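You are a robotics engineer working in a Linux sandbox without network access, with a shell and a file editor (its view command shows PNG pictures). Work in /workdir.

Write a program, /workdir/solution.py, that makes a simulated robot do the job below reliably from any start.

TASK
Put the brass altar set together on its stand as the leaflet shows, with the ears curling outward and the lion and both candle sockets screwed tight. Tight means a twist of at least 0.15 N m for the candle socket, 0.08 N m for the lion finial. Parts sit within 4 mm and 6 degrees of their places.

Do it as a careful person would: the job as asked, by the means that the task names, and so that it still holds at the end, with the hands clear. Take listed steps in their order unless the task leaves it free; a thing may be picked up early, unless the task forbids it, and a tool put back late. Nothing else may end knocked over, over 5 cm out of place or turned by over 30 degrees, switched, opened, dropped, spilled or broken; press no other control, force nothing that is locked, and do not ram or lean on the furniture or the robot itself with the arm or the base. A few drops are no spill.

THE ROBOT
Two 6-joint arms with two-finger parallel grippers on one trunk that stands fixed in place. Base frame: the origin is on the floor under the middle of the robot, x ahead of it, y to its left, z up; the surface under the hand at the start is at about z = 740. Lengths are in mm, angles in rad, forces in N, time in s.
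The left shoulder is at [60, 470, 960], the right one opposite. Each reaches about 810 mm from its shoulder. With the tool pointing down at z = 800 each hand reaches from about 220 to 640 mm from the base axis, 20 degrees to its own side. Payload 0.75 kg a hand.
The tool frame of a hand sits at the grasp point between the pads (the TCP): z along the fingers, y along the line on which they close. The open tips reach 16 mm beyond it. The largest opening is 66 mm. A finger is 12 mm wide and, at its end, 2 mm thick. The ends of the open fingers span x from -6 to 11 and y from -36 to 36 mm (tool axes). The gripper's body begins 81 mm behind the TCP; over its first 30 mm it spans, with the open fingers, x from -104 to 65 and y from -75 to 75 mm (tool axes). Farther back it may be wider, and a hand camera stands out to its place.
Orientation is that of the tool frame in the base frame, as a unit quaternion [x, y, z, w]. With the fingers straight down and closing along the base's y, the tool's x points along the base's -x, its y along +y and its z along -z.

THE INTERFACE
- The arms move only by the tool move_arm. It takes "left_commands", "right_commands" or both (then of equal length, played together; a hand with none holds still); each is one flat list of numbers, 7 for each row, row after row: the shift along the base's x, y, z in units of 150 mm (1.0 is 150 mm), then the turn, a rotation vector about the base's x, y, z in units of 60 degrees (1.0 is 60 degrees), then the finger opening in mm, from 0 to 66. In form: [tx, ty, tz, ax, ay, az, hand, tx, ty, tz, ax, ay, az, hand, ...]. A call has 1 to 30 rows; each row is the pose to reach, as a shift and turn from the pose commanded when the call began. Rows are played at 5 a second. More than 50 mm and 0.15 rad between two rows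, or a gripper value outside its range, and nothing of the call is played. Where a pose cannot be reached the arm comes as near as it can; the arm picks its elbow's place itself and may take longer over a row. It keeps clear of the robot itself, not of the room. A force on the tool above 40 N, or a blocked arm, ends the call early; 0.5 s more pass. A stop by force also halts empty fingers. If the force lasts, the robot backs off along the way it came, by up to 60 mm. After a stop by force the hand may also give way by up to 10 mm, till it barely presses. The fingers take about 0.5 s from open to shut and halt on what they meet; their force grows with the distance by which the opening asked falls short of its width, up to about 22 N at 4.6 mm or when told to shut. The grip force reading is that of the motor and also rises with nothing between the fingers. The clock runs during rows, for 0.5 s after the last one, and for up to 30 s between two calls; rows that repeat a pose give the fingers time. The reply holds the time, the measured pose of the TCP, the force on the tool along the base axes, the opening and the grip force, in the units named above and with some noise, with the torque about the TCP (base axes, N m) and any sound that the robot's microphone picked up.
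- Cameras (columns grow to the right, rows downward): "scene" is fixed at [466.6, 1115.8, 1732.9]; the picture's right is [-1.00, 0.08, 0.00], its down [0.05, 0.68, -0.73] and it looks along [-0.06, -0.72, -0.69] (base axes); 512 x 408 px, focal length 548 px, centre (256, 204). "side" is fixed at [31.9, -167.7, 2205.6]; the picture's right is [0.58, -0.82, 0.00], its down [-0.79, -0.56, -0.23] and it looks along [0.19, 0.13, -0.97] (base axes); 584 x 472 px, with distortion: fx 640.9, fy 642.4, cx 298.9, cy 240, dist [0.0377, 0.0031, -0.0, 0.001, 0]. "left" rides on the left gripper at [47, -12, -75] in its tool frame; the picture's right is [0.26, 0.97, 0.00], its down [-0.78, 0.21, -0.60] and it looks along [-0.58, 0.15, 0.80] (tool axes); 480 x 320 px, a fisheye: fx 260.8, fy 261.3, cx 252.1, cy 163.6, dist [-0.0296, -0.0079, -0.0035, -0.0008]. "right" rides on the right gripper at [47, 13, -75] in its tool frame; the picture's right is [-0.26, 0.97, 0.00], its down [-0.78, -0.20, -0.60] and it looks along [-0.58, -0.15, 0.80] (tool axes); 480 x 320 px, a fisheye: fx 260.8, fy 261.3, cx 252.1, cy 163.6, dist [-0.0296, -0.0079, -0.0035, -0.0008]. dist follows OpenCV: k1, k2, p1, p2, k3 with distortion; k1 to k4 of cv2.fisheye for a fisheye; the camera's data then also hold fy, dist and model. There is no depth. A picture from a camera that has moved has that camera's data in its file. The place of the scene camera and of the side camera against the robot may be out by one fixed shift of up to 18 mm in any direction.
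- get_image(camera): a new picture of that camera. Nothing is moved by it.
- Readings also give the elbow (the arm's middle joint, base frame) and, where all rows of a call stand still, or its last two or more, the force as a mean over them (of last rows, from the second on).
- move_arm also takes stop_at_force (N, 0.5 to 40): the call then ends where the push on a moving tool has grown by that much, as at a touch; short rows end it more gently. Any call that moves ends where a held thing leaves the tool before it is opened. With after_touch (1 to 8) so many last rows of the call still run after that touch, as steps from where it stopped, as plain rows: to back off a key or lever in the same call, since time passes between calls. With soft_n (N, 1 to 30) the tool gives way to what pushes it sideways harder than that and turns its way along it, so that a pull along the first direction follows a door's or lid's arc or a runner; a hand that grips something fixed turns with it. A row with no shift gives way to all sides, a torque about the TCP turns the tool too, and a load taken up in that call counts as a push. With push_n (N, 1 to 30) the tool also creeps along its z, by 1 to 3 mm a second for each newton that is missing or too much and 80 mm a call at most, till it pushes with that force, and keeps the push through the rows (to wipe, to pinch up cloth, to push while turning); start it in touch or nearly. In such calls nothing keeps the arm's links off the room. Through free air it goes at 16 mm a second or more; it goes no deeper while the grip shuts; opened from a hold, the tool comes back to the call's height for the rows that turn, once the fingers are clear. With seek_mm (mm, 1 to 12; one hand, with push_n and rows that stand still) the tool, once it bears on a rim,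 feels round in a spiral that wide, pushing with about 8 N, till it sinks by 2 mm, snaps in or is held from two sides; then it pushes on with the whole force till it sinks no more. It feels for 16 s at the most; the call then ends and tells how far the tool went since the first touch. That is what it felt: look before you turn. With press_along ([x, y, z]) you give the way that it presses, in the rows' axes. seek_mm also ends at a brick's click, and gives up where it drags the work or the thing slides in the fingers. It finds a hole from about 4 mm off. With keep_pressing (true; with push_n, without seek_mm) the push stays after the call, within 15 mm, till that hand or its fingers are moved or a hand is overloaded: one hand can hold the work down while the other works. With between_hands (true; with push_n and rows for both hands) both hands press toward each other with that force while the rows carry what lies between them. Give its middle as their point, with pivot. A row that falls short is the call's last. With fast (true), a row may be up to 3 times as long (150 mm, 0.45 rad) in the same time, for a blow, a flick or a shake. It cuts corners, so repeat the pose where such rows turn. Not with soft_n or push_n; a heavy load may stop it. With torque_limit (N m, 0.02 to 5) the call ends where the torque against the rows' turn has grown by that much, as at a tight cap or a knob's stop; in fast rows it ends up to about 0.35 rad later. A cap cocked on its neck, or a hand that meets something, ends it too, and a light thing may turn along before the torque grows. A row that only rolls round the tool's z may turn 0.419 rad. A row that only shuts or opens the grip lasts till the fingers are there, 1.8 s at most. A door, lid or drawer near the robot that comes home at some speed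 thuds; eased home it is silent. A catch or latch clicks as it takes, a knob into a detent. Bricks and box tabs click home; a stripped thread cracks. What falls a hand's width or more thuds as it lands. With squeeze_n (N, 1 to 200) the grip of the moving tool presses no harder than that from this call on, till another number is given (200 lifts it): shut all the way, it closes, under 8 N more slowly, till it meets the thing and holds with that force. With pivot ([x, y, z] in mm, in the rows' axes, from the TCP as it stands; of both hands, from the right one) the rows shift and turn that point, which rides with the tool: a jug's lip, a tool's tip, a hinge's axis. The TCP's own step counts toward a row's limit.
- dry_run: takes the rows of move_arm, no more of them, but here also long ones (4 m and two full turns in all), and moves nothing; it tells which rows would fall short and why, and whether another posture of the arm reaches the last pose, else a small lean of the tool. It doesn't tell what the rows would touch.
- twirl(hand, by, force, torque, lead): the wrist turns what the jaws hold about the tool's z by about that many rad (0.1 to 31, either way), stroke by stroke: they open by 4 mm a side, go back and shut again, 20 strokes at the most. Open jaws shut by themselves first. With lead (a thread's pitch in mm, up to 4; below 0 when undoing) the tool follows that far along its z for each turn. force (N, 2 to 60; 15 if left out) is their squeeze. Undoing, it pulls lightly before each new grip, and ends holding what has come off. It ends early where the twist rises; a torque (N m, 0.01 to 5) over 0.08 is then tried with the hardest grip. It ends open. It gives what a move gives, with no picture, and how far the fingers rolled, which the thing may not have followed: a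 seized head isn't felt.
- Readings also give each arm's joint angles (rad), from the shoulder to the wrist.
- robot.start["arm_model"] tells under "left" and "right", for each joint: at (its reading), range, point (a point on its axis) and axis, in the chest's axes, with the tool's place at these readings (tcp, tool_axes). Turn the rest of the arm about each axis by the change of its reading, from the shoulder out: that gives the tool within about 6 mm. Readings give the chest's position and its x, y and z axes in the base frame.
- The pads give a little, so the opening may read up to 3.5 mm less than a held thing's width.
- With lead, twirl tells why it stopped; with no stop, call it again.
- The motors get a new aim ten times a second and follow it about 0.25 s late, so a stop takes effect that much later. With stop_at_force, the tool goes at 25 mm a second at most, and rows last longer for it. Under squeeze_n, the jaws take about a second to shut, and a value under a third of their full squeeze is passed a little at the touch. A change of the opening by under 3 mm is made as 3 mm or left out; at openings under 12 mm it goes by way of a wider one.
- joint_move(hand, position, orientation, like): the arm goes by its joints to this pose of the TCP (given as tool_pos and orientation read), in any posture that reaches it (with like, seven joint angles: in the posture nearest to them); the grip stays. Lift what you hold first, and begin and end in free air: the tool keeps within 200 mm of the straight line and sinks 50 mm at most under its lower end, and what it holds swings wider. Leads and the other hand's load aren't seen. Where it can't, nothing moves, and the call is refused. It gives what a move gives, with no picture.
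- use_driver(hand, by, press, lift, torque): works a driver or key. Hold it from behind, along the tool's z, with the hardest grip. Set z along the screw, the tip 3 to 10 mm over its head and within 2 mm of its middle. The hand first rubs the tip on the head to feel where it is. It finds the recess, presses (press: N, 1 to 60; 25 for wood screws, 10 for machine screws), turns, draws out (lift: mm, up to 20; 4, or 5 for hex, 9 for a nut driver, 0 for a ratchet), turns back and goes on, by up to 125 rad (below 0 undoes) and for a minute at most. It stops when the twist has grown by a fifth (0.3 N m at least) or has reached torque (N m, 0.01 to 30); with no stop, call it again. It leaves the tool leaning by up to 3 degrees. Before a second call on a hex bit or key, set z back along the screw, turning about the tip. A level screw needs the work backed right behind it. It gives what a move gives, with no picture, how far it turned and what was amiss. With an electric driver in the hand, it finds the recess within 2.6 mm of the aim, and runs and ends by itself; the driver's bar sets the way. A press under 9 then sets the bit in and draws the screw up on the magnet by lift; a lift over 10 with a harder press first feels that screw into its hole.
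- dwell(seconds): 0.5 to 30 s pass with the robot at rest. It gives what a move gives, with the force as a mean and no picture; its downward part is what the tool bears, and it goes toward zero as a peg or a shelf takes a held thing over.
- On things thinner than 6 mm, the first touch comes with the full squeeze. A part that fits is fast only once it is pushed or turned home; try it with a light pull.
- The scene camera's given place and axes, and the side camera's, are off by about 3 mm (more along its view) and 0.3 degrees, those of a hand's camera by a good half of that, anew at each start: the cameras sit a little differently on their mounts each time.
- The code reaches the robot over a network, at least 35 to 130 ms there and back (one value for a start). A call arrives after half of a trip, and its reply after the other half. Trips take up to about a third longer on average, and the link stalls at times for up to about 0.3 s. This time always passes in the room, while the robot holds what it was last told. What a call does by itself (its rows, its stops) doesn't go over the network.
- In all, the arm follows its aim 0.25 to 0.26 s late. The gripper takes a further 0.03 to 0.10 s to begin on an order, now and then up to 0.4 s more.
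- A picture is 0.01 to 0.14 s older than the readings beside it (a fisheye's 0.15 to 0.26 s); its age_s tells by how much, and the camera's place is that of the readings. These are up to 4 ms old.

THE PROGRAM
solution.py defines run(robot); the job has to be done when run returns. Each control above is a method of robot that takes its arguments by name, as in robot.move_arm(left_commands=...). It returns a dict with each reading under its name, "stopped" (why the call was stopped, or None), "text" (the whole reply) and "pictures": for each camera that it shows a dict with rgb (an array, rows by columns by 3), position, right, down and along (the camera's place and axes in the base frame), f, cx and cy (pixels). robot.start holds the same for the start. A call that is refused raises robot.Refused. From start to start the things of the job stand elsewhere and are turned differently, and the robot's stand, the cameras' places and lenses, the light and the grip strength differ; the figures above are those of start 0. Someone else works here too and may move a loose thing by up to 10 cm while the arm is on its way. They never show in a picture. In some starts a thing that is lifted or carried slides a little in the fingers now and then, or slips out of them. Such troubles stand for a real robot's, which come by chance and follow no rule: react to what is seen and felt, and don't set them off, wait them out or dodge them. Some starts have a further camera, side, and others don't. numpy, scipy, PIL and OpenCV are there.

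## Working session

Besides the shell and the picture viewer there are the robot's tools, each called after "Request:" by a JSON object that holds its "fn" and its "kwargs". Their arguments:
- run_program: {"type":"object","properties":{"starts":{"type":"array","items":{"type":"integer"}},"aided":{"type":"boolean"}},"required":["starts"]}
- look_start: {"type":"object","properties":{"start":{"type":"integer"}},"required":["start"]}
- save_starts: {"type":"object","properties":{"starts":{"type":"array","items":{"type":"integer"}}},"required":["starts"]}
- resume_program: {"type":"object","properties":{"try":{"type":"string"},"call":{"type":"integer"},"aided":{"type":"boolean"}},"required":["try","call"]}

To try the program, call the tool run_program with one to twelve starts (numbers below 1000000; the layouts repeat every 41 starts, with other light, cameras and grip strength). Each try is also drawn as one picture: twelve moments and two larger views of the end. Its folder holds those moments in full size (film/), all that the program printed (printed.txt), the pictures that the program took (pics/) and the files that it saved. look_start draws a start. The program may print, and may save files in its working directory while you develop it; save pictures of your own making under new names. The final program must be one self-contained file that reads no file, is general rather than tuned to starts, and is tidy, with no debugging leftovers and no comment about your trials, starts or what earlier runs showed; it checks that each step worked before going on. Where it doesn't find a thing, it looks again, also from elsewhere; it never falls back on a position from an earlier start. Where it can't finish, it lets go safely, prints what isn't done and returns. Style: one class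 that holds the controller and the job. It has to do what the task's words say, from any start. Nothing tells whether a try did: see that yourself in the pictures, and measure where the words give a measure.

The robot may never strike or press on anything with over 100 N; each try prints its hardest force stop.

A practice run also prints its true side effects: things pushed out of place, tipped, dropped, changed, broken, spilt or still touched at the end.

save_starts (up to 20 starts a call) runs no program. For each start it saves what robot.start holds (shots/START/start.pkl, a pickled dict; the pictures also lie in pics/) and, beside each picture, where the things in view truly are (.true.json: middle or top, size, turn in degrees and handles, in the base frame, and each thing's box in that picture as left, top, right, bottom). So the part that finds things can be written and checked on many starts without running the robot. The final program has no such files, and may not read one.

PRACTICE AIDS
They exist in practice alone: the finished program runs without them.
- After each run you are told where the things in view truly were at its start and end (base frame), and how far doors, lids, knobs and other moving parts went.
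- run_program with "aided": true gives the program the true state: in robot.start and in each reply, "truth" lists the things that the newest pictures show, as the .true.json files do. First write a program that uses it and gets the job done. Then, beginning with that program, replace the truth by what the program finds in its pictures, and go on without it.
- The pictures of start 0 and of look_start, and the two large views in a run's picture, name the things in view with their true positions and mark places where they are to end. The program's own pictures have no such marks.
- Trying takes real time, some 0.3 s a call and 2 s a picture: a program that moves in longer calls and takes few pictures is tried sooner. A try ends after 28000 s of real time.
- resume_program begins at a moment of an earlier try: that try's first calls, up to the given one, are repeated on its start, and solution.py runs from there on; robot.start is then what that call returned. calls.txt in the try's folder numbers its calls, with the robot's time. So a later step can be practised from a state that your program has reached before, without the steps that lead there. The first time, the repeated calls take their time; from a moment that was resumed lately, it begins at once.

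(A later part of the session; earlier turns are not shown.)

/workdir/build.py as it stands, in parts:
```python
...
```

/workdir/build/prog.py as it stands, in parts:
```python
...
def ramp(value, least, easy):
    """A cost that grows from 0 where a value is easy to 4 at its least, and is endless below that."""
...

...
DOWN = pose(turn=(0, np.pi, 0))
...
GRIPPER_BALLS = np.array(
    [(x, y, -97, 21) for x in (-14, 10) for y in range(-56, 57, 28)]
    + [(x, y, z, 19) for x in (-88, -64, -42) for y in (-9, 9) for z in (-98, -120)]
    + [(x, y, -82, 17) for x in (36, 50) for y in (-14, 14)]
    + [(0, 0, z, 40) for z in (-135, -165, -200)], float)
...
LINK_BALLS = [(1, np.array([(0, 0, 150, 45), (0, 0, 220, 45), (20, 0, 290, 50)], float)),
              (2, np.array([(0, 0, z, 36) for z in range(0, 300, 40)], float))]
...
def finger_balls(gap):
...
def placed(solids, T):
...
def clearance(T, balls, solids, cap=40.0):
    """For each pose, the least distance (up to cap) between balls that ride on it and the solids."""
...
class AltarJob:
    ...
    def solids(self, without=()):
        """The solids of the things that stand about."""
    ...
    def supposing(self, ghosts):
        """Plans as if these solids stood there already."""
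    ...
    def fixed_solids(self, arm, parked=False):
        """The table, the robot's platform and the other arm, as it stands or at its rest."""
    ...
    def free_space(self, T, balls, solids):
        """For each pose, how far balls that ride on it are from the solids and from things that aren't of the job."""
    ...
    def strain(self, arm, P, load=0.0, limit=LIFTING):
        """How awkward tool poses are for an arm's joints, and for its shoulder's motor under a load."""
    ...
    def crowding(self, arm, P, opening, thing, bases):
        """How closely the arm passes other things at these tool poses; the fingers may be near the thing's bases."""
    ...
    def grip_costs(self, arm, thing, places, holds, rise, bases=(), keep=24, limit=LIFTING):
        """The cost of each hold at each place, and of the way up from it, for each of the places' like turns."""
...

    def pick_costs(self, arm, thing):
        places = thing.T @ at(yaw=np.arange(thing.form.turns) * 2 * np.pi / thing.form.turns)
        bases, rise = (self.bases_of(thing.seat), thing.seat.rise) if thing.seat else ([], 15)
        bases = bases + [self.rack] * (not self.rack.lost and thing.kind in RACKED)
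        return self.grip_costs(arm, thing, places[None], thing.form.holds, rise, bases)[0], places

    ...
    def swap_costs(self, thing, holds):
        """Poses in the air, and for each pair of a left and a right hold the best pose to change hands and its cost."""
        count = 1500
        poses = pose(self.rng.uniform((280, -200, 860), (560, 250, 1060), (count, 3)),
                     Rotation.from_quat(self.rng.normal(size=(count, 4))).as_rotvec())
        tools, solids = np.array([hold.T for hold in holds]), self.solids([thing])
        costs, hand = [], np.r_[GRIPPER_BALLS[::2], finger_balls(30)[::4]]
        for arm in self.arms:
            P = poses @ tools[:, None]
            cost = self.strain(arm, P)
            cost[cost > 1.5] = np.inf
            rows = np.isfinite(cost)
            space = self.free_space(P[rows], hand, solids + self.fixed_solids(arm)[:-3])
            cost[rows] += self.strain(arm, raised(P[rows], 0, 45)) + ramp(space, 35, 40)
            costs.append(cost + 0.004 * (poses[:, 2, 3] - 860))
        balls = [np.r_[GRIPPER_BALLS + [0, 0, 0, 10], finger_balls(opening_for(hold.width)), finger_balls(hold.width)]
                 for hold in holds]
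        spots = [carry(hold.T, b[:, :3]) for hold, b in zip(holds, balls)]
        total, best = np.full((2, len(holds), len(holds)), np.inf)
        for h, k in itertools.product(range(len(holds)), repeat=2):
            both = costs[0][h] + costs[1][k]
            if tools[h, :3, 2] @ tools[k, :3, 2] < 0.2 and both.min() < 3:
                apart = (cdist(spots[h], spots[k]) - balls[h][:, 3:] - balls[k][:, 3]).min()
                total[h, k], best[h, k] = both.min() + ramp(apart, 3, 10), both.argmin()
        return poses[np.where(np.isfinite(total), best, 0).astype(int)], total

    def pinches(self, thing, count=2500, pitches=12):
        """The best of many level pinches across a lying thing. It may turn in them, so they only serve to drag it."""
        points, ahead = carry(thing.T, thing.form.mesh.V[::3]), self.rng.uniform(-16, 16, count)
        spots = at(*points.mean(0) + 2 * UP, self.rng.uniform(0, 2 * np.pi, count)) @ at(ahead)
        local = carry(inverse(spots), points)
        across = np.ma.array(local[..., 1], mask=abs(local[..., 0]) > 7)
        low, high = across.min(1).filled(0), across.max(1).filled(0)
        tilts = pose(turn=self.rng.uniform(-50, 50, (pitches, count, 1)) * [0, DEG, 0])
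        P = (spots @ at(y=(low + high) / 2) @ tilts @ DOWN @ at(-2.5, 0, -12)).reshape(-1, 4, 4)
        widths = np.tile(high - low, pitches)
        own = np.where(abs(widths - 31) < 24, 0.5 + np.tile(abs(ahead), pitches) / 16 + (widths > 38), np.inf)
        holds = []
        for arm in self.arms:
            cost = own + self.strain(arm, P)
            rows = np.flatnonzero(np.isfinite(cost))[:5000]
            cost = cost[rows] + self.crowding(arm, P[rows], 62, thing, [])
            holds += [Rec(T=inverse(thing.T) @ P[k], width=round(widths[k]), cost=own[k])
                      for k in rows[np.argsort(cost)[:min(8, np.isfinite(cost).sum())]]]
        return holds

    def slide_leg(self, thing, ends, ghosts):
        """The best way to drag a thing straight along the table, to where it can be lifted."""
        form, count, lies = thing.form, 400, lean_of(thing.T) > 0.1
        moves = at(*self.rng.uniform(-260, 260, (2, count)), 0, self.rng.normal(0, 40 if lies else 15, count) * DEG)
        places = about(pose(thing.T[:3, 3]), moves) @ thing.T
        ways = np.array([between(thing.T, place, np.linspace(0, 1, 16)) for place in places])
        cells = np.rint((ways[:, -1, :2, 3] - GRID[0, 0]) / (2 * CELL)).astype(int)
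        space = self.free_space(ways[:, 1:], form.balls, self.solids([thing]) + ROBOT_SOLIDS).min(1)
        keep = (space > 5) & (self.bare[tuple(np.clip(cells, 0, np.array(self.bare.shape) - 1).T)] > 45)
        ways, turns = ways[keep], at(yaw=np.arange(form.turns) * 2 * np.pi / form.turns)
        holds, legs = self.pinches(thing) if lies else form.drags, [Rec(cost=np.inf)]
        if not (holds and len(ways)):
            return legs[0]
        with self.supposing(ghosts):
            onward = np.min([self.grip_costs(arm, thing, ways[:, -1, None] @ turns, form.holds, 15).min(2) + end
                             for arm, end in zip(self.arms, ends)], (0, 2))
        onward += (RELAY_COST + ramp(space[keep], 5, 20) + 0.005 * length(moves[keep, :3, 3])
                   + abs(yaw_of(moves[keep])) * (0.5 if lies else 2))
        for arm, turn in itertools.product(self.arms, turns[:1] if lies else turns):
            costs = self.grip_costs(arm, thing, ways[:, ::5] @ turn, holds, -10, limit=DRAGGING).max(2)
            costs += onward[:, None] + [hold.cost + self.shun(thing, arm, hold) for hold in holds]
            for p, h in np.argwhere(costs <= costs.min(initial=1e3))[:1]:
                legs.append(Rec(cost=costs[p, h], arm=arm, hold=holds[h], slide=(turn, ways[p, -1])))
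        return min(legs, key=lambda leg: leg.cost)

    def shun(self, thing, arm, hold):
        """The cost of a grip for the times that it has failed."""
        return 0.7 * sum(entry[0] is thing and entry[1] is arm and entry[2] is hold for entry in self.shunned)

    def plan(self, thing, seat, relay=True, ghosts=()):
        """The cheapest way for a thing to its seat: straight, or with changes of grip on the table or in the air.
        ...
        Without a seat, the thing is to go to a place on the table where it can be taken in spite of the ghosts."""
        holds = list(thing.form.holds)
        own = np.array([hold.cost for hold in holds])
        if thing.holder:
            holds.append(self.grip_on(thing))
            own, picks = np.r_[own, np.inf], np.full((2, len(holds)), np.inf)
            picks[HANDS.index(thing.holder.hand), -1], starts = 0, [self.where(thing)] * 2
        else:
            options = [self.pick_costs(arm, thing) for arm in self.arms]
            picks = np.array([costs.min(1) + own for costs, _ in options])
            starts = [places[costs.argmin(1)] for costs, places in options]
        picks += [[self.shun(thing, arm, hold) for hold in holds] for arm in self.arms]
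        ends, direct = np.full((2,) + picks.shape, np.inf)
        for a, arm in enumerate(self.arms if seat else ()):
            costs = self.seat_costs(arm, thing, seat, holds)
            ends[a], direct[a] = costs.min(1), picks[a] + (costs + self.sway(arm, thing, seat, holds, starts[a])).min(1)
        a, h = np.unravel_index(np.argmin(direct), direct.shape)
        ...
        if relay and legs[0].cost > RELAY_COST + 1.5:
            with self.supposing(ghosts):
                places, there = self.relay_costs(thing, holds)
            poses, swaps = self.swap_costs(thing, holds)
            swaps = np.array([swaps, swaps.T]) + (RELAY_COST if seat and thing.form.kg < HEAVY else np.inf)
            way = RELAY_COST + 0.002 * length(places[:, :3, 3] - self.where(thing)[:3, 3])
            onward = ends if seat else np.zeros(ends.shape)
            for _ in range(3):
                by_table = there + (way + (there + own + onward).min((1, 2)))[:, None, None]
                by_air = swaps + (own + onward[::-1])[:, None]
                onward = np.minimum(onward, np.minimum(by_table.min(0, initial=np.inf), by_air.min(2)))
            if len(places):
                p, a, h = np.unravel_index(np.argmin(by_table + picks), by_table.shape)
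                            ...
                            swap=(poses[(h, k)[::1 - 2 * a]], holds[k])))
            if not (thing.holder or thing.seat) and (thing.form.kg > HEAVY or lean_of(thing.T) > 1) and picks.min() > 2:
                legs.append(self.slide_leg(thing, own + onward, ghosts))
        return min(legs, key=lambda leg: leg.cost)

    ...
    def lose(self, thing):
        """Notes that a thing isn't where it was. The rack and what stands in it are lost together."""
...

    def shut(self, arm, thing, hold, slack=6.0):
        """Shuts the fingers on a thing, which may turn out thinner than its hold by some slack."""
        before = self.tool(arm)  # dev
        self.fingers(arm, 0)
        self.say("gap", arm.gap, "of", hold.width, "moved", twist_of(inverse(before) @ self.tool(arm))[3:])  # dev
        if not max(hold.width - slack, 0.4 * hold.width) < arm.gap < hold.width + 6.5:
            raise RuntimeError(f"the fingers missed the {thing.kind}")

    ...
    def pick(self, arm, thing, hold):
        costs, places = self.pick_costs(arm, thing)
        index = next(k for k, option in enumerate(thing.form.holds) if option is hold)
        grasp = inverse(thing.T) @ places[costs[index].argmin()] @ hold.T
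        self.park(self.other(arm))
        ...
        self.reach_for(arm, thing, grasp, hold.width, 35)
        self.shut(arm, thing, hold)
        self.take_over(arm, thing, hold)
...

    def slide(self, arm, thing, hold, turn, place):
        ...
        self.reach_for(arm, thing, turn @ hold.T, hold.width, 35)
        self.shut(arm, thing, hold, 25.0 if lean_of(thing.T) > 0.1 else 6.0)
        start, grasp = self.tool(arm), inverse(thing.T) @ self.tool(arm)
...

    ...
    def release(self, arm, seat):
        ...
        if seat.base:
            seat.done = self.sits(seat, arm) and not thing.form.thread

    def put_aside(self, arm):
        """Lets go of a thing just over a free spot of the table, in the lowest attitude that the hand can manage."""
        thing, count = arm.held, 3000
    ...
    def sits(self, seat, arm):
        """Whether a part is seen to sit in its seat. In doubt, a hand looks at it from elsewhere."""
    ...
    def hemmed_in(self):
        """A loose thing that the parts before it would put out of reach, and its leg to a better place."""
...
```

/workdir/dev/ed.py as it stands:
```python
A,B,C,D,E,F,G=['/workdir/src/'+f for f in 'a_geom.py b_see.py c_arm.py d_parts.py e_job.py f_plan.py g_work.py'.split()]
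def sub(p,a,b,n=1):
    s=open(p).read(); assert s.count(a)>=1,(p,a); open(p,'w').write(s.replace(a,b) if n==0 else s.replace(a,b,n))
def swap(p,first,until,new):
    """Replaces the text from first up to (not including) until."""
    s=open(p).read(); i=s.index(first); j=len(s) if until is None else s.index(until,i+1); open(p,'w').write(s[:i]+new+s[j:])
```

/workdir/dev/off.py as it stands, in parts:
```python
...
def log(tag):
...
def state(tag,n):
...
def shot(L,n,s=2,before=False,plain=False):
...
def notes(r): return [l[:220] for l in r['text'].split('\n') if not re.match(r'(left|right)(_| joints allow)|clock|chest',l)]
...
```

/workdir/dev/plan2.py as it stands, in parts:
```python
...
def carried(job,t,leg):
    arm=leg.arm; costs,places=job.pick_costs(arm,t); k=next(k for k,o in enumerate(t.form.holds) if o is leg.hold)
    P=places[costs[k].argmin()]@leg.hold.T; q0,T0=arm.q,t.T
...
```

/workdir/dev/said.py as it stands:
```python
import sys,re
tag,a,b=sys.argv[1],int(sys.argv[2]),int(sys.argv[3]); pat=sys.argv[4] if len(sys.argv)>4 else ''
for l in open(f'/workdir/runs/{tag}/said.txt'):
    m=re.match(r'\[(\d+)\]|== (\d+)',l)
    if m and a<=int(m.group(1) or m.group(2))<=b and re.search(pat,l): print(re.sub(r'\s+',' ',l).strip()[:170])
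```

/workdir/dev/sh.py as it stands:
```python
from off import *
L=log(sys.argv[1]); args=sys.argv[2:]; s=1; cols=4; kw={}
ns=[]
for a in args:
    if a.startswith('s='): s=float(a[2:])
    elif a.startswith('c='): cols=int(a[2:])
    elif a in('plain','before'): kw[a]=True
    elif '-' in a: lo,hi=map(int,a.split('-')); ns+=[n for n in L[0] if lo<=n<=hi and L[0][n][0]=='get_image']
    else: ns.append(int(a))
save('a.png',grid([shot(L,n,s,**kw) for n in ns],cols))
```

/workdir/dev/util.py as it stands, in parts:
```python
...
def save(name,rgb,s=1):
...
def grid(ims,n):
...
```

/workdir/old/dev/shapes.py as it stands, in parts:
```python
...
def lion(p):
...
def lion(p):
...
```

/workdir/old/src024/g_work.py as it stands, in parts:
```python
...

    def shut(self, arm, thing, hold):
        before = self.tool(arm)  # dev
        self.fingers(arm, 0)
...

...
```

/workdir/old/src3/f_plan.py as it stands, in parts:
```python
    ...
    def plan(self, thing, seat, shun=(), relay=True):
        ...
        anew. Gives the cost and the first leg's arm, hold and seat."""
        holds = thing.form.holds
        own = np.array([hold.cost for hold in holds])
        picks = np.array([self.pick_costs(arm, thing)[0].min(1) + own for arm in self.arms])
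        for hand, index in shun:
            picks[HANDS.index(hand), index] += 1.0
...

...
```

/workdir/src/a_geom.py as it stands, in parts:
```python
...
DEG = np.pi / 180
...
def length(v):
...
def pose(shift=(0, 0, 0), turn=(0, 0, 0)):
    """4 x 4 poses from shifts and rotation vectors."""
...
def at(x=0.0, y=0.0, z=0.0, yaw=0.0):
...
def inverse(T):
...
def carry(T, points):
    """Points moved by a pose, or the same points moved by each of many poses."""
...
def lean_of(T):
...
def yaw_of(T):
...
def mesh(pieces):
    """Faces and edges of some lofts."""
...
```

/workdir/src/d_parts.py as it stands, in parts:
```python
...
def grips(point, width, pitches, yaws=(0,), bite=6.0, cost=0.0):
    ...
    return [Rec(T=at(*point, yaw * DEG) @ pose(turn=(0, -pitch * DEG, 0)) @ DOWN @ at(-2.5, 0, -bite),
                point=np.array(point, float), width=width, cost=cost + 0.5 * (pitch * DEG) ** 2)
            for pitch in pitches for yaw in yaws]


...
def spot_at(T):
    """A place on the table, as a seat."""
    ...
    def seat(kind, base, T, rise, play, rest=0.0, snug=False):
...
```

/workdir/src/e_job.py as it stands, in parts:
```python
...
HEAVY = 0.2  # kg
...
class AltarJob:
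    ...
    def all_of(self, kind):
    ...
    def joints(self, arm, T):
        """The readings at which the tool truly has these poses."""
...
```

View /workdir/v/a.png

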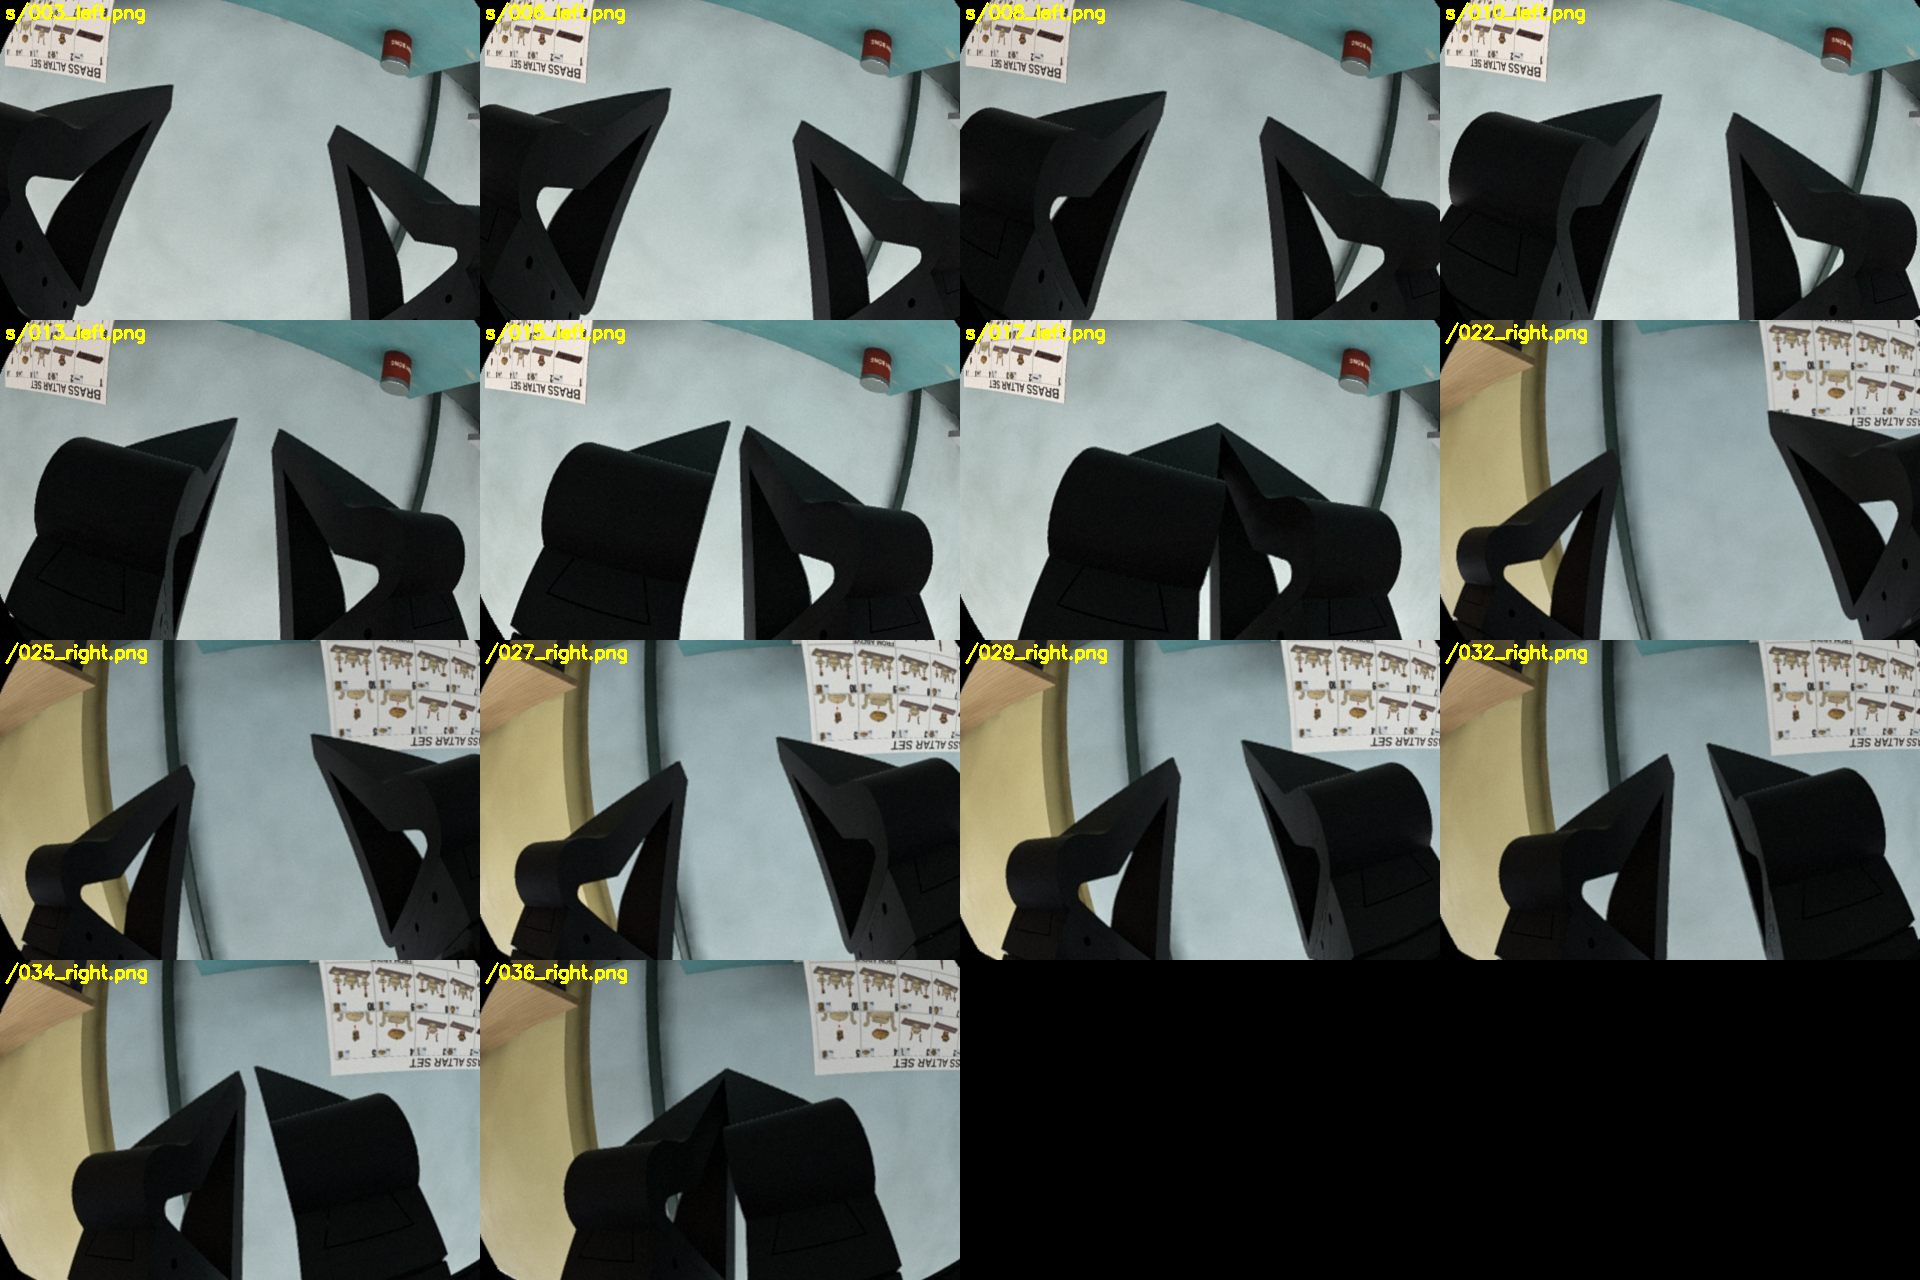

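```bash
cd /workdir/dev; export OMP_NUM_THREADS=1; python - <<'E'
from off import *
fs=sorted(glob.glob('/workdir/runs/008_start0/pics/0[4-9]*_[lr]*.png'))[:6]
ims=[]
for f in fs:
    im=cv2.imread(f)[...,::-1].copy(); im=(255*(im/255.)**0.6).astype(np.uint8); cv2.putText(im,f[-14:],(5,18),0,.6,(255,255,0),2); ims.append(im)
save('a.png',grid(ims,3))
E
```

```text
(no output)
```

View /workdir/v/a.png

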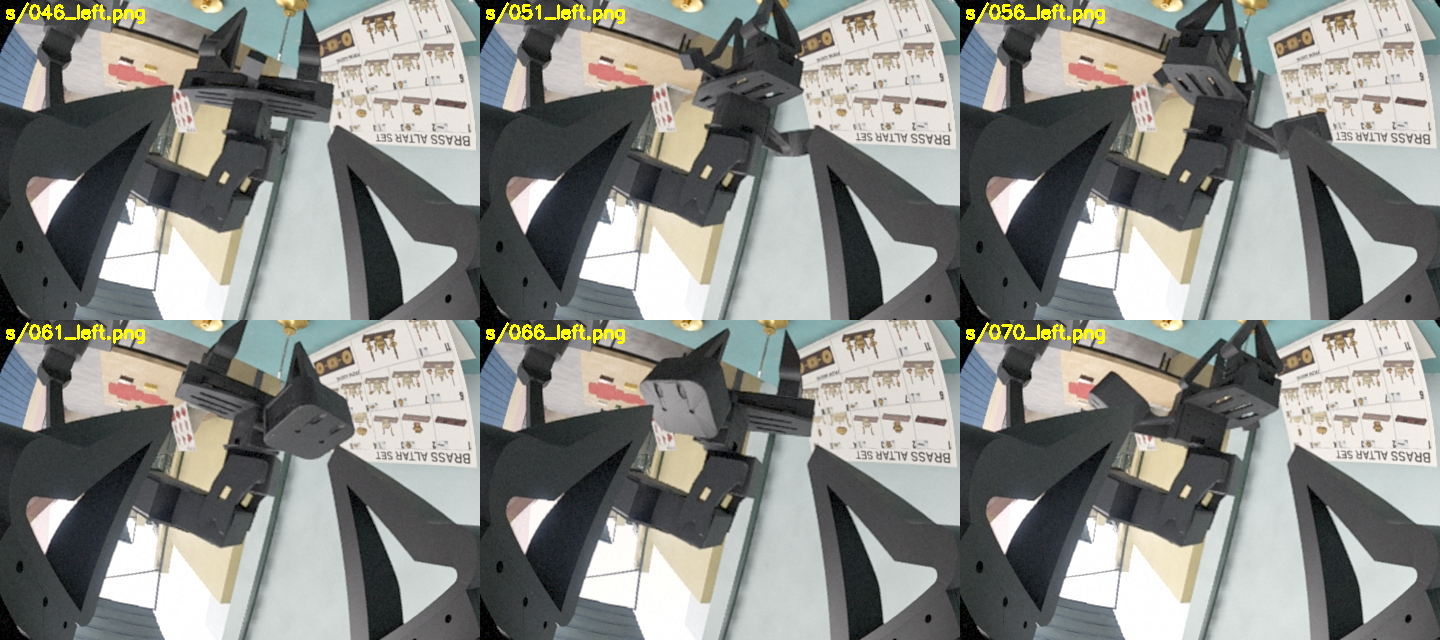

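```bash
cd /workdir/dev; export OMP_NUM_THREADS=1; grep -n -A4 "^def ramp" ../src/a_geom.py; grep -n -A28 "^def best_pose" ../src/b_see.py; python - <<'E'
from ed import *
sub(C,"""    + [(x, y, -82, 17) for x in (36, 50) for y in (-14, 14)]""","""    + [(x, y, z, 14) for x, z in ((34, -85), (52, -83)) for y in (-14, 14)]""")
sub(D,"""point=np.array(point, float), width=width, cost=""","""point=np.array(point, float), width=width, slack=6.0, cost=""")
sub(F,'''    def pick_costs(self, arm, thing):''','''    def pick_costs(self, arm, thing, holds):''')
sub(F,"places[None], thing.form.holds, rise, bases)[0], places","places[None], holds, rise, bases)[0], places")
sub(F,"self.pick_costs(arm, thing) for arm in self.arms]","self.pick_costs(arm, thing, holds) for arm in self.arms]")
swap(F,"    def pinches(self","    def slide_leg",'''    def pinches(self, arm, thing):
        """The best of many level pinches across the middle of a small lying thing, which may turn in them. They may
        fall a little short of the middle where the arm gets no farther."""
        points = carry(thing.T, thing.form.mesh.V)
        spots = at(*(points.min(0) + points.max(0)) / 2, np.arange(0, 360, 5) * DEG)
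        across = carry(inverse(spots), points)[..., 1]
        spots, widths = spots @ at(y=(across.min(1) + across.max(1)) / 2), np.ptp(across, axis=1)
        spot, pitch, short = (axis.ravel() for axis in np.meshgrid(np.flatnonzero(widths < 58), range(50), (0, 3, 6)))
        P = spots[spot] @ at(2 - short) @ pose(turn=pitch[:, None] * [0, -DEG, 0]) @ DOWN @ at(-2.5, 0, -12)
        own = widths[spot] / 25 + short ** 2 / 2
        cost = own + self.strain(arm, P)
        rows = np.isfinite(cost)
        cost[rows] += self.crowding(arm, P[rows], 66, thing, [])
        return [Rec(T=inverse(thing.T) @ P[k], point=carry(inverse(thing.T), spots[spot[k], :3, 3]), width=52,
                    slack=35.0, cost=own[k]) for k in np.argsort(cost)[:min(12, np.isfinite(cost).sum())]]

    def pinch_leg(self, arm, thing, places, onward):
        """The best way to pinch a lying thing and lay it down with the same side up, where it can be taken well."""
        holds, alike = self.pinches(arm, thing), places[:, 2, :3] @ thing.T[2, :3] > 0.9
        if not (holds and alike.any()):
            return Rec(cost=np.inf)
        costs = self.grip_costs(arm, thing, np.r_[thing.T[None], places[alike]][:, None], holds, 15)[..., 0]
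        costs = costs[0] + costs[1:] + onward[alike, None] + [hold.cost + self.shun(thing, arm, hold) for hold in holds]
        p, h = np.unravel_index(np.argmin(costs), costs.shape)
        return Rec(cost=costs[p, h], arm=arm, hold=holds[h], seat=spot_at(places[alike][p]))

''')
sub(F,'''        form, count, lies = thing.form, 400, lean_of(thing.T) > 0.1
        moves = at(*self.rng.uniform(-260, 260, (2, count)), 0, self.rng.normal(0, 40 if lies else 15, count) * DEG)''','''        form, count = thing.form, 400
        moves = at(*self.rng.uniform(-260, 260, (2, count)), 0, self.rng.normal(0, 15, count) * DEG)''')
sub(F,'''self.pinches(thing) if lies else form.drags, [Rec''','''form.drags, [Rec''')
sub(F,'''        if not (holds and len(ways)):''','''        if not len(ways):''')
sub(F,'''                   + abs(yaw_of(moves[keep])) * (0.5 if lies else 2))''','''                   + 2 * abs(yaw_of(moves[keep])))''')
sub(F,'''turns[:1] if lies else turns):''','''turns):''')
sub(F,'''        return 0.7 * sum(entry[0] is thing and entry[1] is arm and entry[2] is hold for entry in self.shunned)''',
'''        return 0.7 * sum(entry[0] is thing and entry[1] is arm and abs(entry[2].T - hold.T)[:3, :3].max() < 0.1
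                         and length(entry[2].T[:3, 3] - hold.T[:3, 3]) < 3 for entry in self.shunned)''')
sub(F,'''                by_table = there + (way + (there + own + onward).min((1, 2)))[:, None, None]
''','''                rest = way + (there + own + onward).min((1, 2))
                by_table = there + rest[:, None, None]
''')
sub(F,'''            if not (thing.holder or thing.seat) and (thing.form.kg > HEAVY or lean_of(thing.T) > 1) and picks.min() > 2:
                legs.append(self.slide_leg(thing, own + onward, ghosts))
''','''            awkward = not (thing.holder or thing.seat) and picks.min() > 2
            if awkward and thing.form.kg > HEAVY:
                legs.append(self.slide_leg(thing, own + onward, ghosts))
            elif awkward and lean_of(thing.T) > 1:
                legs += [self.pinch_leg(arm, thing, places, rest) for arm in self.arms]
''')
sub(G,'''    def shut(self, arm, thing, hold, slack=6.0):
        """Shuts the fingers on a thing, which may turn out thinner than its hold by some slack."""''','''    def shut(self, arm, thing, hold):
        """Shuts the fingers on a thing, which may turn out thinner than its hold by that hold's slack."""''')
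sub(G,"hold.width - slack,","hold.width - hold.slack,")
sub(G,'''        costs, places = self.pick_costs(arm, thing)
        index = next(k for k, option in enumerate(thing.form.holds) if option is hold)
        grasp = inverse(thing.T) @ places[costs[index].argmin()] @ hold.T''','''        costs, places = self.pick_costs(arm, thing, [hold])
        grasp = inverse(thing.T) @ places[costs.argmin()] @ hold.T''')
sub(G,"self.shut(arm, thing, hold, 25.0 if lean_of(thing.T) > 0.1 else 6.0)","self.shut(arm, thing, hold)")
sub(G,'''                with self.supposing(ghosts):
                    later = min((self.pick_costs(arm, thing)[0].min(1) + [hold.cost for hold in thing.form.holds]).min()
                                for arm in self.arms)''','''                holds = thing.form.holds
                with self.supposing(ghosts):
                    later = min((self.pick_costs(arm, thing, holds)[0].min(1) + [hold.cost for hold in holds]).min()
                                for arm in self.arms)''')
sub(G,'''            seat.done = self.sits(seat, arm) and not thing.form.thread
''','''            seat.done = self.sits(seat, arm) and not thing.form.thread
        elif thing.proof < 0.3:
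            self.lose(thing)
''')
sub('plan2.py',"job.pick_costs(arm,t);","job.pick_costs(arm,t,t.form.holds);")
E
cd ..; python build.py; cd dev; cat > l9.py <<'E'
from off import *
for a in sys.argv[1:]:
    tag,n=a.split(':'); job=state(tag,int(n)); lion=job.all_of('lion')[0]
    for dx in (0,6):
        lion.T=at(dx)@lion.T
        t0=time.time(); r=job.hemmed_in(); leg=r[1] if r else job.plan(lion,[s for s in job.seats if s.kind=='lion'][0])
        if leg.cost==np.inf: print(a,dx,'none'); continue
        P=(r[0] if r else lion).T@leg.hold.T; q=job.joints(leg.arm,P)
        print(a,dx,r and r[0].kind,leg.arm.hand,'cost %.1f own %.1f'%(leg.cost,leg.hold.cost),'w',leg.hold.width,'tilt %.0f'%(lean_of(P@DOWN)/DEG),np.round(q/DEG,1),'to',leg.seat.T[:3,3] if hasattr(leg,'seat') else '', '%.0fs'%(time.time()-t0))
E
python l9.py 026_start8:38 026_start20:38 026_start14:38 025_start30:59 026_start39:191
```

```text
114:def ramp(value, least, easy):
115-    """A cost that grows from 0 where a value is easy to 4 at its least, and is endless below that."""
116-    square = np.maximum((easy - value) / (easy - least), 0) ** 2
117-    return np.where(square > 1, np.inf, square + 3 * (square * square) ** 2)
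118-
140:def best_pose(cams, shape, T, frame, reach, rng, rounds=4, tries=250):
141-    """The pose of a mesh, within a reach of twists in a frame, whose outline suits the pictures best; its score."""
142-    score = 0.0
143-    for k in range(rounds):
144-        twists = rng.uniform(-1, 1, (tries, 6)) * reach * 0.45 ** k
145-        twists[0] = 0
146-        poses = about(frame, nudge(twists)) @ T
147-        lever = length(carry(T, shape.middle) - frame[:3, 3]) + shape.radius / 2
148-        coarse = (reach[:3].max() * lever + reach[3:].max()) * 0.45 ** k / 6
149-        total, seen, count = 0.0, 0.0, 0
150-        for cam in cams:
151-            back = inverse(cam.T)
152-            e = visible_edges(cam, [(shape, back @ T)] + cam.bodies, [0], 4.0)
153-            if e is not None and e.marked.sum() > 5:
154-                e = some(e, np.flatnonzero(e.marked)[::e.marked.sum() // 70 + 1])
155-                gain, points = contrast(cam, e, back @ poses, max(coarse, 1.5 * np.median(e.size)))
156-                total, seen, count = total + gain, seen + points, count + len(e.x)
157-        if not count:
158-            return T, 0.0
159-        scores = total / np.maximum(seen, 0.7 * np.max(seen) + 10)
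160-        T, score = poses[scores.argmax()], scores.max()
161-        frame = about(frame, nudge(twists[scores.argmax()])) @ frame
162-    return T, score
2194 lines
026_start8:38 0 lion left cost 26.3 own 6.5 w 52 tilt 40 [-39.4  69.1  39.3  -1.7  31.2  -0.1] to [528.02 434.32 756.29] 4s
026_start8:38 6 lion left cost 26.9 own 2.0 w 52 tilt 44 [-39.   69.1  41.3  -2.3  25.2   0.7] to [331.25  84.6  756.29] 4s
026_start20:38 0 lion right cost 12.8 own 2.0 w 52 tilt 42 [32.6 68.3 42.   1.  31.3 -6.8] to [ 392.74 -190.75  756.29] 4s
026_start20:38 6 lion right cost 16.1 own 1.9 w 52 tilt 47 [ 29.5  68.6  44.   26.1  27.8 -39. ] to [ 627.3  -435.4   756.29] 4s
026_start14:38 0 lion right cost 6.0 own 1.3 w 52 tilt 32 [ 50.8  63.2  48.5 -31.2  50.2  60.8] to [ 463.87 -459.74  756.29] 4s
026_start14:38 6 lion right cost 6.0 own 1.3 w 52 tilt 33 [ 50.6  63.9  47.4 -32.1  49.9  61.1] to [ 418.73 -354.46  756.29] 3s
025_start30:59 0 lion left cost 7.2 own 2.1 w 52 tilt 34 [-38.4  66.1  43.1  18.8  40.2 -25.9] to [551.16 347.59 756.29] 3s
025_start30:59 6 lion left cost 7.4 own 2.1 w 52 tilt 35 [-37.1  66.1  43.6  14.3  37.4 -17.2] to [435.48 513.85 756.29] 4s
026_start39:191 0 None right cost 6.2 own 1.3 w 52 tilt 10 [  66.2   51.9   65.     7.6   67.7 -117.1] to [ 300.48 -100.77  756.29] 6s
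026_start39:191 6 None left cost 6.2 own 1.4 w 52 tilt 9 [-64.   44.7  79.3  -8.5  58.5 117.8] to [324.32 -33.03 756.29] 6s
```

```bash
cd /workdir/dev; export OMP_NUM_THREADS=1; cat > l10.py <<'E'
from off import *
job=state('026_start8',38); lion=job.all_of('lion')[0]
for arm in job.arms:
    hs=job.pinches(arm,lion)
    for h in hs[:5]:
        P=(lion.T@h.T)[None]; q=job.joints(arm,P)[0]; fixed,others=job.fixed_solids(arm,True),job.solids([lion])
        links=job.links(arm,q[None])
        print(arm.hand,'own %.1f'%h.cost,'tilt %.0f'%(lean_of(P[0]@DOWN)/DEG),np.round(q/DEG,1),'strain',job.strain(arm,P),'g',job.free_space(P,GRIPPER_BALLS,fixed+others),'f',job.free_space(P,finger_balls(66),others),'links',[job.free_space(links[l],b,fixed+others) for l,b in LINK_BALLS],'all',job.grip_costs(arm,lion,lion.T[None,None],[h],15).ravel())
E
python l10.py
```

```text
left own 6.5 tilt 40 [-39.4  69.1  39.3  -1.7  31.2  -0.1] strain [6.09] g [10.19] f [1.53] links [array([31.36]), array([40.])] all [15.14]
left own 20.0 tilt 39 [-39.4  68.8  39.5  -1.7  32.3  -0.1] strain [4.33] g [11.92] f [2.1] links [array([31.1]), array([40.])] all [11.02]
left own 20.0 tilt 40 [-39.4  68.1  41.5  -1.7  30.   -0.1] strain [2.04] g [10.2] f [1.53] links [array([30.52]), array([40.])] all [11.09]
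left own 20.0 tilt 40 [-40.6  68.2  41.2   6.1  30.6 -11.6] strain [2.4] g [10.19] f [1.53] links [array([30.65]), array([40.])] all [11.47]
left own 19.9 tilt 40 [-38.1  68.4  40.8  -9.4  30.8  11.3] strain [2.84] g [10.19] f [1.53] links [array([30.77]), array([40.])] all [11.88]
```

```bash
cd /workdir/dev; export OMP_NUM_THREADS=1; python - <<'E'
from ed import *
swap(F,"    def pinches(self","    def pinch_leg",'''    def pinches(self, arm, thing):
        """The best of many level pinches across the middle of a small lying thing, which may turn in them. They may
        be a little off the middle where the arm gets no farther."""
        points = carry(thing.T, thing.form.mesh.V)
        middle, low, high = (points.min(0) + points.max(0)) / 2, (-4, -9, 0, 0, 0), (4, 9, 4, 360 * DEG, 50 * DEG)
        ahead, side, up, yaw, pitch = self.rng.uniform(low, high, (120000, 5)).T
        P = at(*middle, yaw) @ pose(np.c_[ahead, side, up], pitch[:, None] * [0, -1, 0]) @ DOWN @ at(-2.5, 0, -12)
        own = 1.5 + np.minimum(ahead - 2, 0) ** 2 / 6 + side ** 2 / 60 + up ** 2 / 10
        cost = own + self.strain(arm, P)
        rows = np.flatnonzero(np.isfinite(cost))[:5000]
        P, own, cost = P[rows], own[rows], cost[rows]
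        own += ramp(clearance(P, finger_balls(66), placed(thing.form.solids, thing.T)), 0, 6)
        cost += own + self.crowding(arm, P, 66, thing, [])
        return [Rec(T=inverse(thing.T) @ P[k], point=carry(inverse(thing.T), middle), width=52, slack=35.0, cost=own[k])
                for k in np.argsort(cost)[:min(12, np.isfinite(cost).sum())]]

''')
sub(F,"        cost = own + self.strain(arm, P)\n        rows = np.flatnonzero(np.isfinite(cost))[:5000]","        cost = self.strain(arm, P)\n        rows = np.flatnonzero(np.isfinite(cost))[:5000]")
E
cd ..; python build.py; cd dev; sed -i "s/print(arm.hand,'own/print(arm.hand,carry(inverse(P[0]),carry(lion.T,h.point)).round(1),'own/" l10.py; python l10.py; python l9.py 026_start8:38 026_start20:38 026_start14:38
```

```text
2194 lines
left [ 4.9  1.2 14.5] own 3.4 tilt 41 [-40.7  68.3  41.    5.5  29.2 -10.4] strain [2.63] g [11.23] f [4.18] links [array([30.72]), array([40.])] all [5.69]
left [ 5.1 -1.2 14.9] own 4.2 tilt 42 [-41.   67.6  42.9   9.6  27.3 -16. ] strain [1.34] g [9.81] f [4.04] links [array([30.18]), array([40.])] all [4.88]
left [ 5.6 -1.2 13.9] own 3.5 tilt 43 [-40.1  67.5  43.4   3.   25.9  -6.6] strain [1.22] g [8.61] f [3.31] links [array([30.1]), array([40.])] all [6.12]
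left [ 4.4 -1.  14.9] own 4.0 tilt 43 [-41.6  67.8  42.7  13.5  27.9 -21.5] strain [1.55] g [9.12] f [3.45] links [array([30.31]), array([40.])] all [6.04]
left [ 7.7  0.4 12.5] own 3.2 tilt 44 [-39.9  67.7  43.4   0.3  24.8  -2.8] strain [1.44] g [7.55] f [3.27] links [array([30.22]), array([40.])] all [6.91]
right [ 5.7 -0.8 14.2] own 3.2 tilt 43 [42.5 67.5 43.7 -6.5 22.9  8.2] strain [1.29] g [8.76] f [3.64] links [array([35.59]), array([40.])] all [5.61]
right [ 6.3  2.1 13.8] own 3.1 tilt 42 [42.8 68.5 41.  -9.5 26.  12.6] strain [3.2] g [10.79] f [4.48] links [array([36.4]), array([40.])] all [6.05]
right [ 5.  -0.1 14.9] own 3.8 tilt 42 [ 43.6  68.2  41.7 -14.1  26.1  19.1] strain [2.38] g [10.61] f [4.25] links [array([36.09]), array([40.])] all [5.48]
right [ 6.1  2.9 13.3] own 2.8 tilt 42 [42.1 68.5 41.2 -5.3 25.4  6.6] strain [3.04] g [10.17] f [3.95] links [array([36.41]), array([40.])] all [6.55]
right [ 6.3  2.7 13.4] own 2.9 tilt 43 [40.8 68.2 41.9  3.9 24.5 -6.4] strain [2.44] g [9.28] f [3.67] links [array([36.32]), array([40.])] all [6.55]
026_start8:38 0 lion right cost 13.1 own 3.5 w 52 tilt 43 [42.4 67.7 43.  -8.2 23.7 10.5] to [ 404.51 -416.87  756.29] 4s
026_start8:38 6 lion left cost 15.4 own 4.5 w 52 tilt 44 [-39.4  68.2  42.3   0.1  25.5  -2.6] to [364.47  14.6  756.29] 4s
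026_start20:38 0 lion right cost 10.6 own 2.5 w 52 tilt 42 [ 31.8  67.8  42.5   3.9  31.6 -10.8] to [ 392.74 -190.75  756.29] 4s
026_start20:38 6 lion right cost 12.1 own 2.9 w 52 tilt 47 [ 29.7  67.7  45.5  21.2  26.  -32.3] to [ 443.76 -463.75  756.29] 4s
026_start14:38 0 lion right cost 6.0 own 1.5 w 52 tilt 26 [ 47.2  61.7  49.4 -15.6  47.   31.1] to [ 463.87 -459.74  756.29] 4s
026_start14:38 6 lion right cost 6.1 own 1.6 w 52 tilt 28 [ 46.2  60.6  52.3 -12.9  41.6  22.6] to [ 353.88 -506.44  756.29] 4s
```

```bash
cd /workdir/dev; export OMP_NUM_THREADS=1; python said.py 026_start37 555 650; python sh.py 026_start37 563-600 s=0.75 c=5
```

```text
[555] turned 14 twist 0.07 F 8.1 gap 25.3 z 18.4
[556] turned 17 twist 0.22 F 6.7 gap 25.3 z 18.4
[557] turned 19 twist 0.41 F 7.6 gap 25.3 z 18.3
[561] tight total 2236 off [ 0.1 0.33 -0.58] yaw 89
== 561 t=1056 cpu=98 foot
[561] leg foot right cost 0.16 pitch 30.0 width 6
[564] near foot 0.7 0.8 moved [ 0.01 0.01 -0. 0.27 0.03 0. ]
[566] at 0.72 off [ 0.21 -0.03 0.12 1.2 -0.76 0.09]
[568] gap 5.3 of 6 moved [-0.52 1.42 0.07]
[570] held 0.09 in hand [-1.19 -0.05 0.59 -0.34 -2.37 0.21] gap 3.1
[571] SETBACK the foot slipped out of the fingers
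== 572 t=1079 cpu=100 foot
[641] SETBACK the foot isn't to be seen
== 641 t=1239 cpu=112 foot
```

View /workdir/v/a.png

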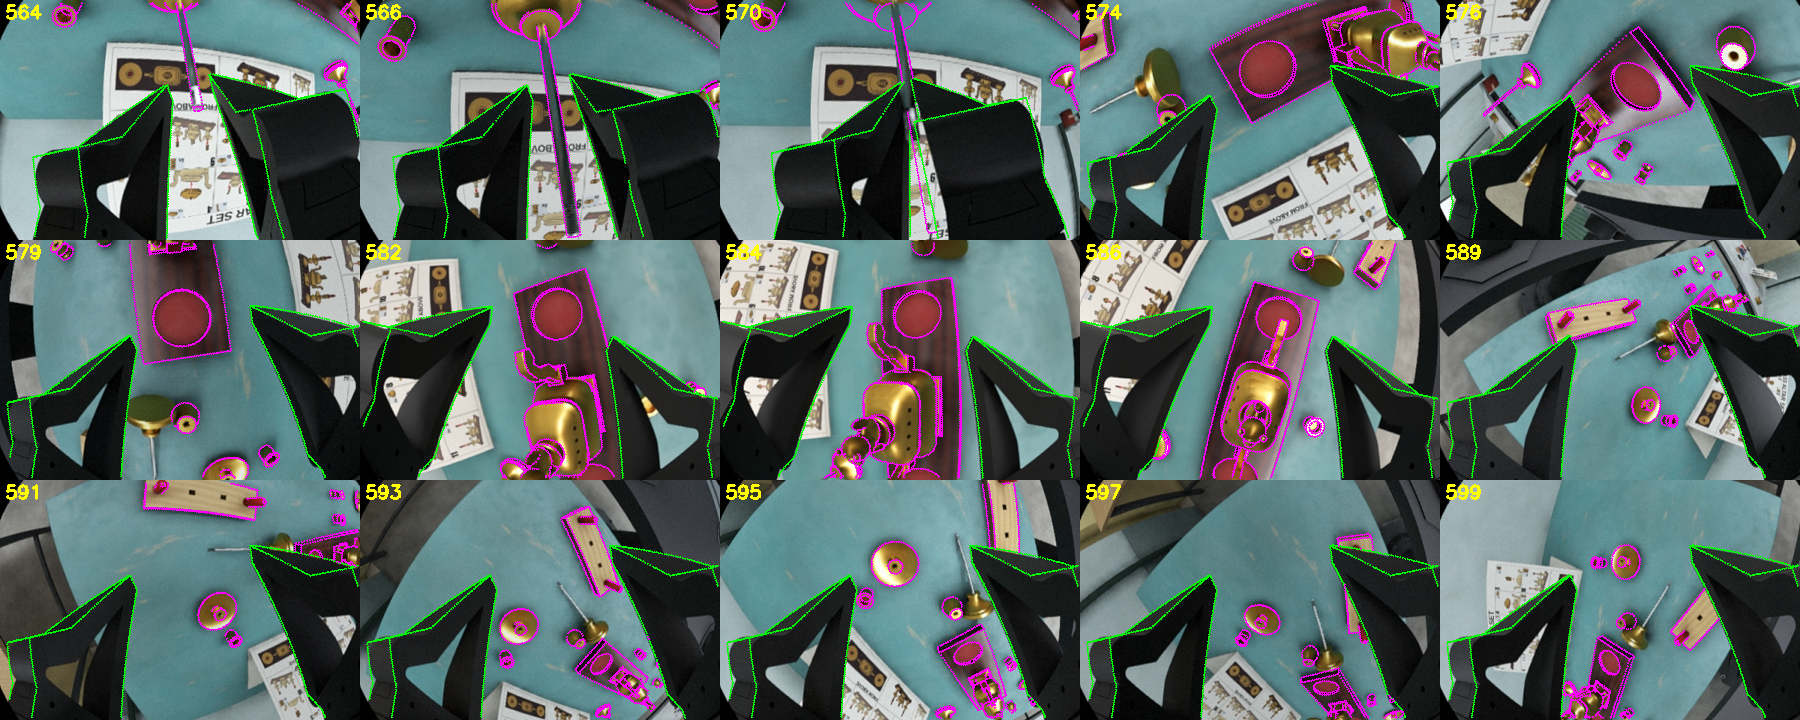

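```bash
cd /workdir/dev; export OMP_NUM_THREADS=1; python - <<'E'
from off import *
L=log('026_start37'); calls=L[0]
for n in range(565,575):
    name,k,r=calls[n]
    tr=[(np.round(t['centre']),t.get('size')) for t in r.get('truth',[]) if 'foot' in t['name'] and t['centre'][1]<0]
    if name=='get_image': print(n,name,tr)
    else: print(n,name,len(k.get('right_commands',[]))//7,r['clock'],r['right_tool_pos'],r['right_finger_gap'],r['right_grip_force'],r['right_ft_force'],notes(r),tr)
save('a.png',grid([shot(L,566,2,plain=True),shot(L,570,2,plain=True)],2))
E
grep -c SETBACK ../runs/026_start37/said.txt; tail -3 ../runs/026_start37/said.txt; grep -h -B3 -A3 "slipped" ../runs/02[456]_start*/said.txt | tr -s ' ' | cut -c1-130 | grep -E "slipped|held|gap|stopped"
```

```text
565 move_arm 11 1069.4 [580.3, -195.0, 848.9] 22.3 0.0 [-5.3, -3.7, 0.5] [] [(array([ 579., -187.,  822.]), [72.0, 72.0, 164.0])]
566 get_image [(array([ 579., -187.,  822.]), [72.0, 72.0, 164.0])]
567 move_arm 3 1070.7 [580.8, -194.5, 848.7] 22.3 0.1 [-4.4, -3.0, 1.4] [] [(array([ 579., -187.,  822.]), [72.0, 72.0, 164.0])]
568 move_arm 3 1072.0 [580.5, -193.0, 848.9] 5.3 33.4 [-3.6, -1.2, 1.2] [] [(array([ 579., -186.,  822.]), [72.0, 72.0, 164.0])]
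569 move_arm 8 1074.2 [582.0, -191.4, 888.3] 3.1 33.0 [0.1, -1.2, -5.6] [] [(array([ 573., -189.,  822.]), [72.0, 72.0, 164.0])]
570 get_image [(array([ 573., -189.,  822.]), [72.0, 72.0, 164.0])]
571 move_arm 13 1077.9 [492.4, -70.3, 914.4] 0.9 32.6 [3.3, 2.5, 10.1] [] [(array([ 459., -100.,  859.]), [72.0, 72.0, 164.0])]
572 move_arm 3 1079.2 [487.7, -74.1, 900.2] 21.8 0.1 [0.5, -0.5, 2.4] [] [(array([ 414., -254.,  760.]), [72.0, 72.0, 164.0])]
573 move_arm 13 1082.4 [441.1, -100.8, 924.9] 65.8 0.1 [0.9, 0.8, -2.8] [] [(array([ 414., -254.,  760.]), [72.0, 72.0, 164.0])]
574 get_image [(array([ 414., -254.,  760.]), [72.0, 72.0, 164.0])]
19
== 1693 t=3728 cpu=321 foot
[1764] SETBACK the foot isn't to be seen
== 1766 t=3912 cpu=336 end
[44] gap 56.4 of 56 moved [-0.32 0.51 -0.08]
[46] held 0.69 in hand [-0.02 0.15 0.36 0.13 -0.22 -0.97] gap 55.5
[47] stopped: stopped in row 5 (left hand): the held thing left the tool; the commanded pose is now the 
[48] SETBACK the burner slipped out of the fingers
[548] gap 23.2 of 25 moved [-2.85 1.63 -3.1 ]
[549] stopped: stopped in row 6 (left hand): the held thing left the tool; the commanded pose is now the 
[550] SETBACK the baluster slipped out of the fingers
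[615] gap 23.6 of 23 moved [ 0.57 -0.09 -0.33]
[616] stopped: stopped in row 5 (right hand): the held thing left the tool; the commanded pose is now the
[617] SETBACK the catcher slipped out of the fingers
[45] gap 24.2 of 23 moved [-0.73 -0.2 -0.05]
[47] held 0.87 in hand [-0.18 0.05 0.18 0.31 -0.06 0.81] gap 24.2
[48] stopped: stopped in row 6 (right hand): the held thing left the tool; the commanded pose is now the
[49] SETBACK the sleeve slipped out of the fingers
[211] gap 28.1 of 27.6 moved [-1.71 -0.89 0.44]
[212] stopped: stopped in row 8 (left hand): the held thing left the tool; the commanded pose is now the 
[213] SETBACK the lion slipped out of the fingers
[568] gap 5.3 of 6 moved [-0.52 1.42 0.07]
[570] held 0.09 in hand [-1.19 -0.05 0.59 -0.34 -2.37 0.21] gap 3.1
[571] SETBACK the foot slipped out of the fingers
[227] gap 27.8 of 27.6 moved [ 0.49 0.98 -0.89]
[228] stopped: stopped in row 6 (left hand): the held thing left the tool; the commanded pose is now the 
[229] SETBACK the lion slipped out of the fingers
```

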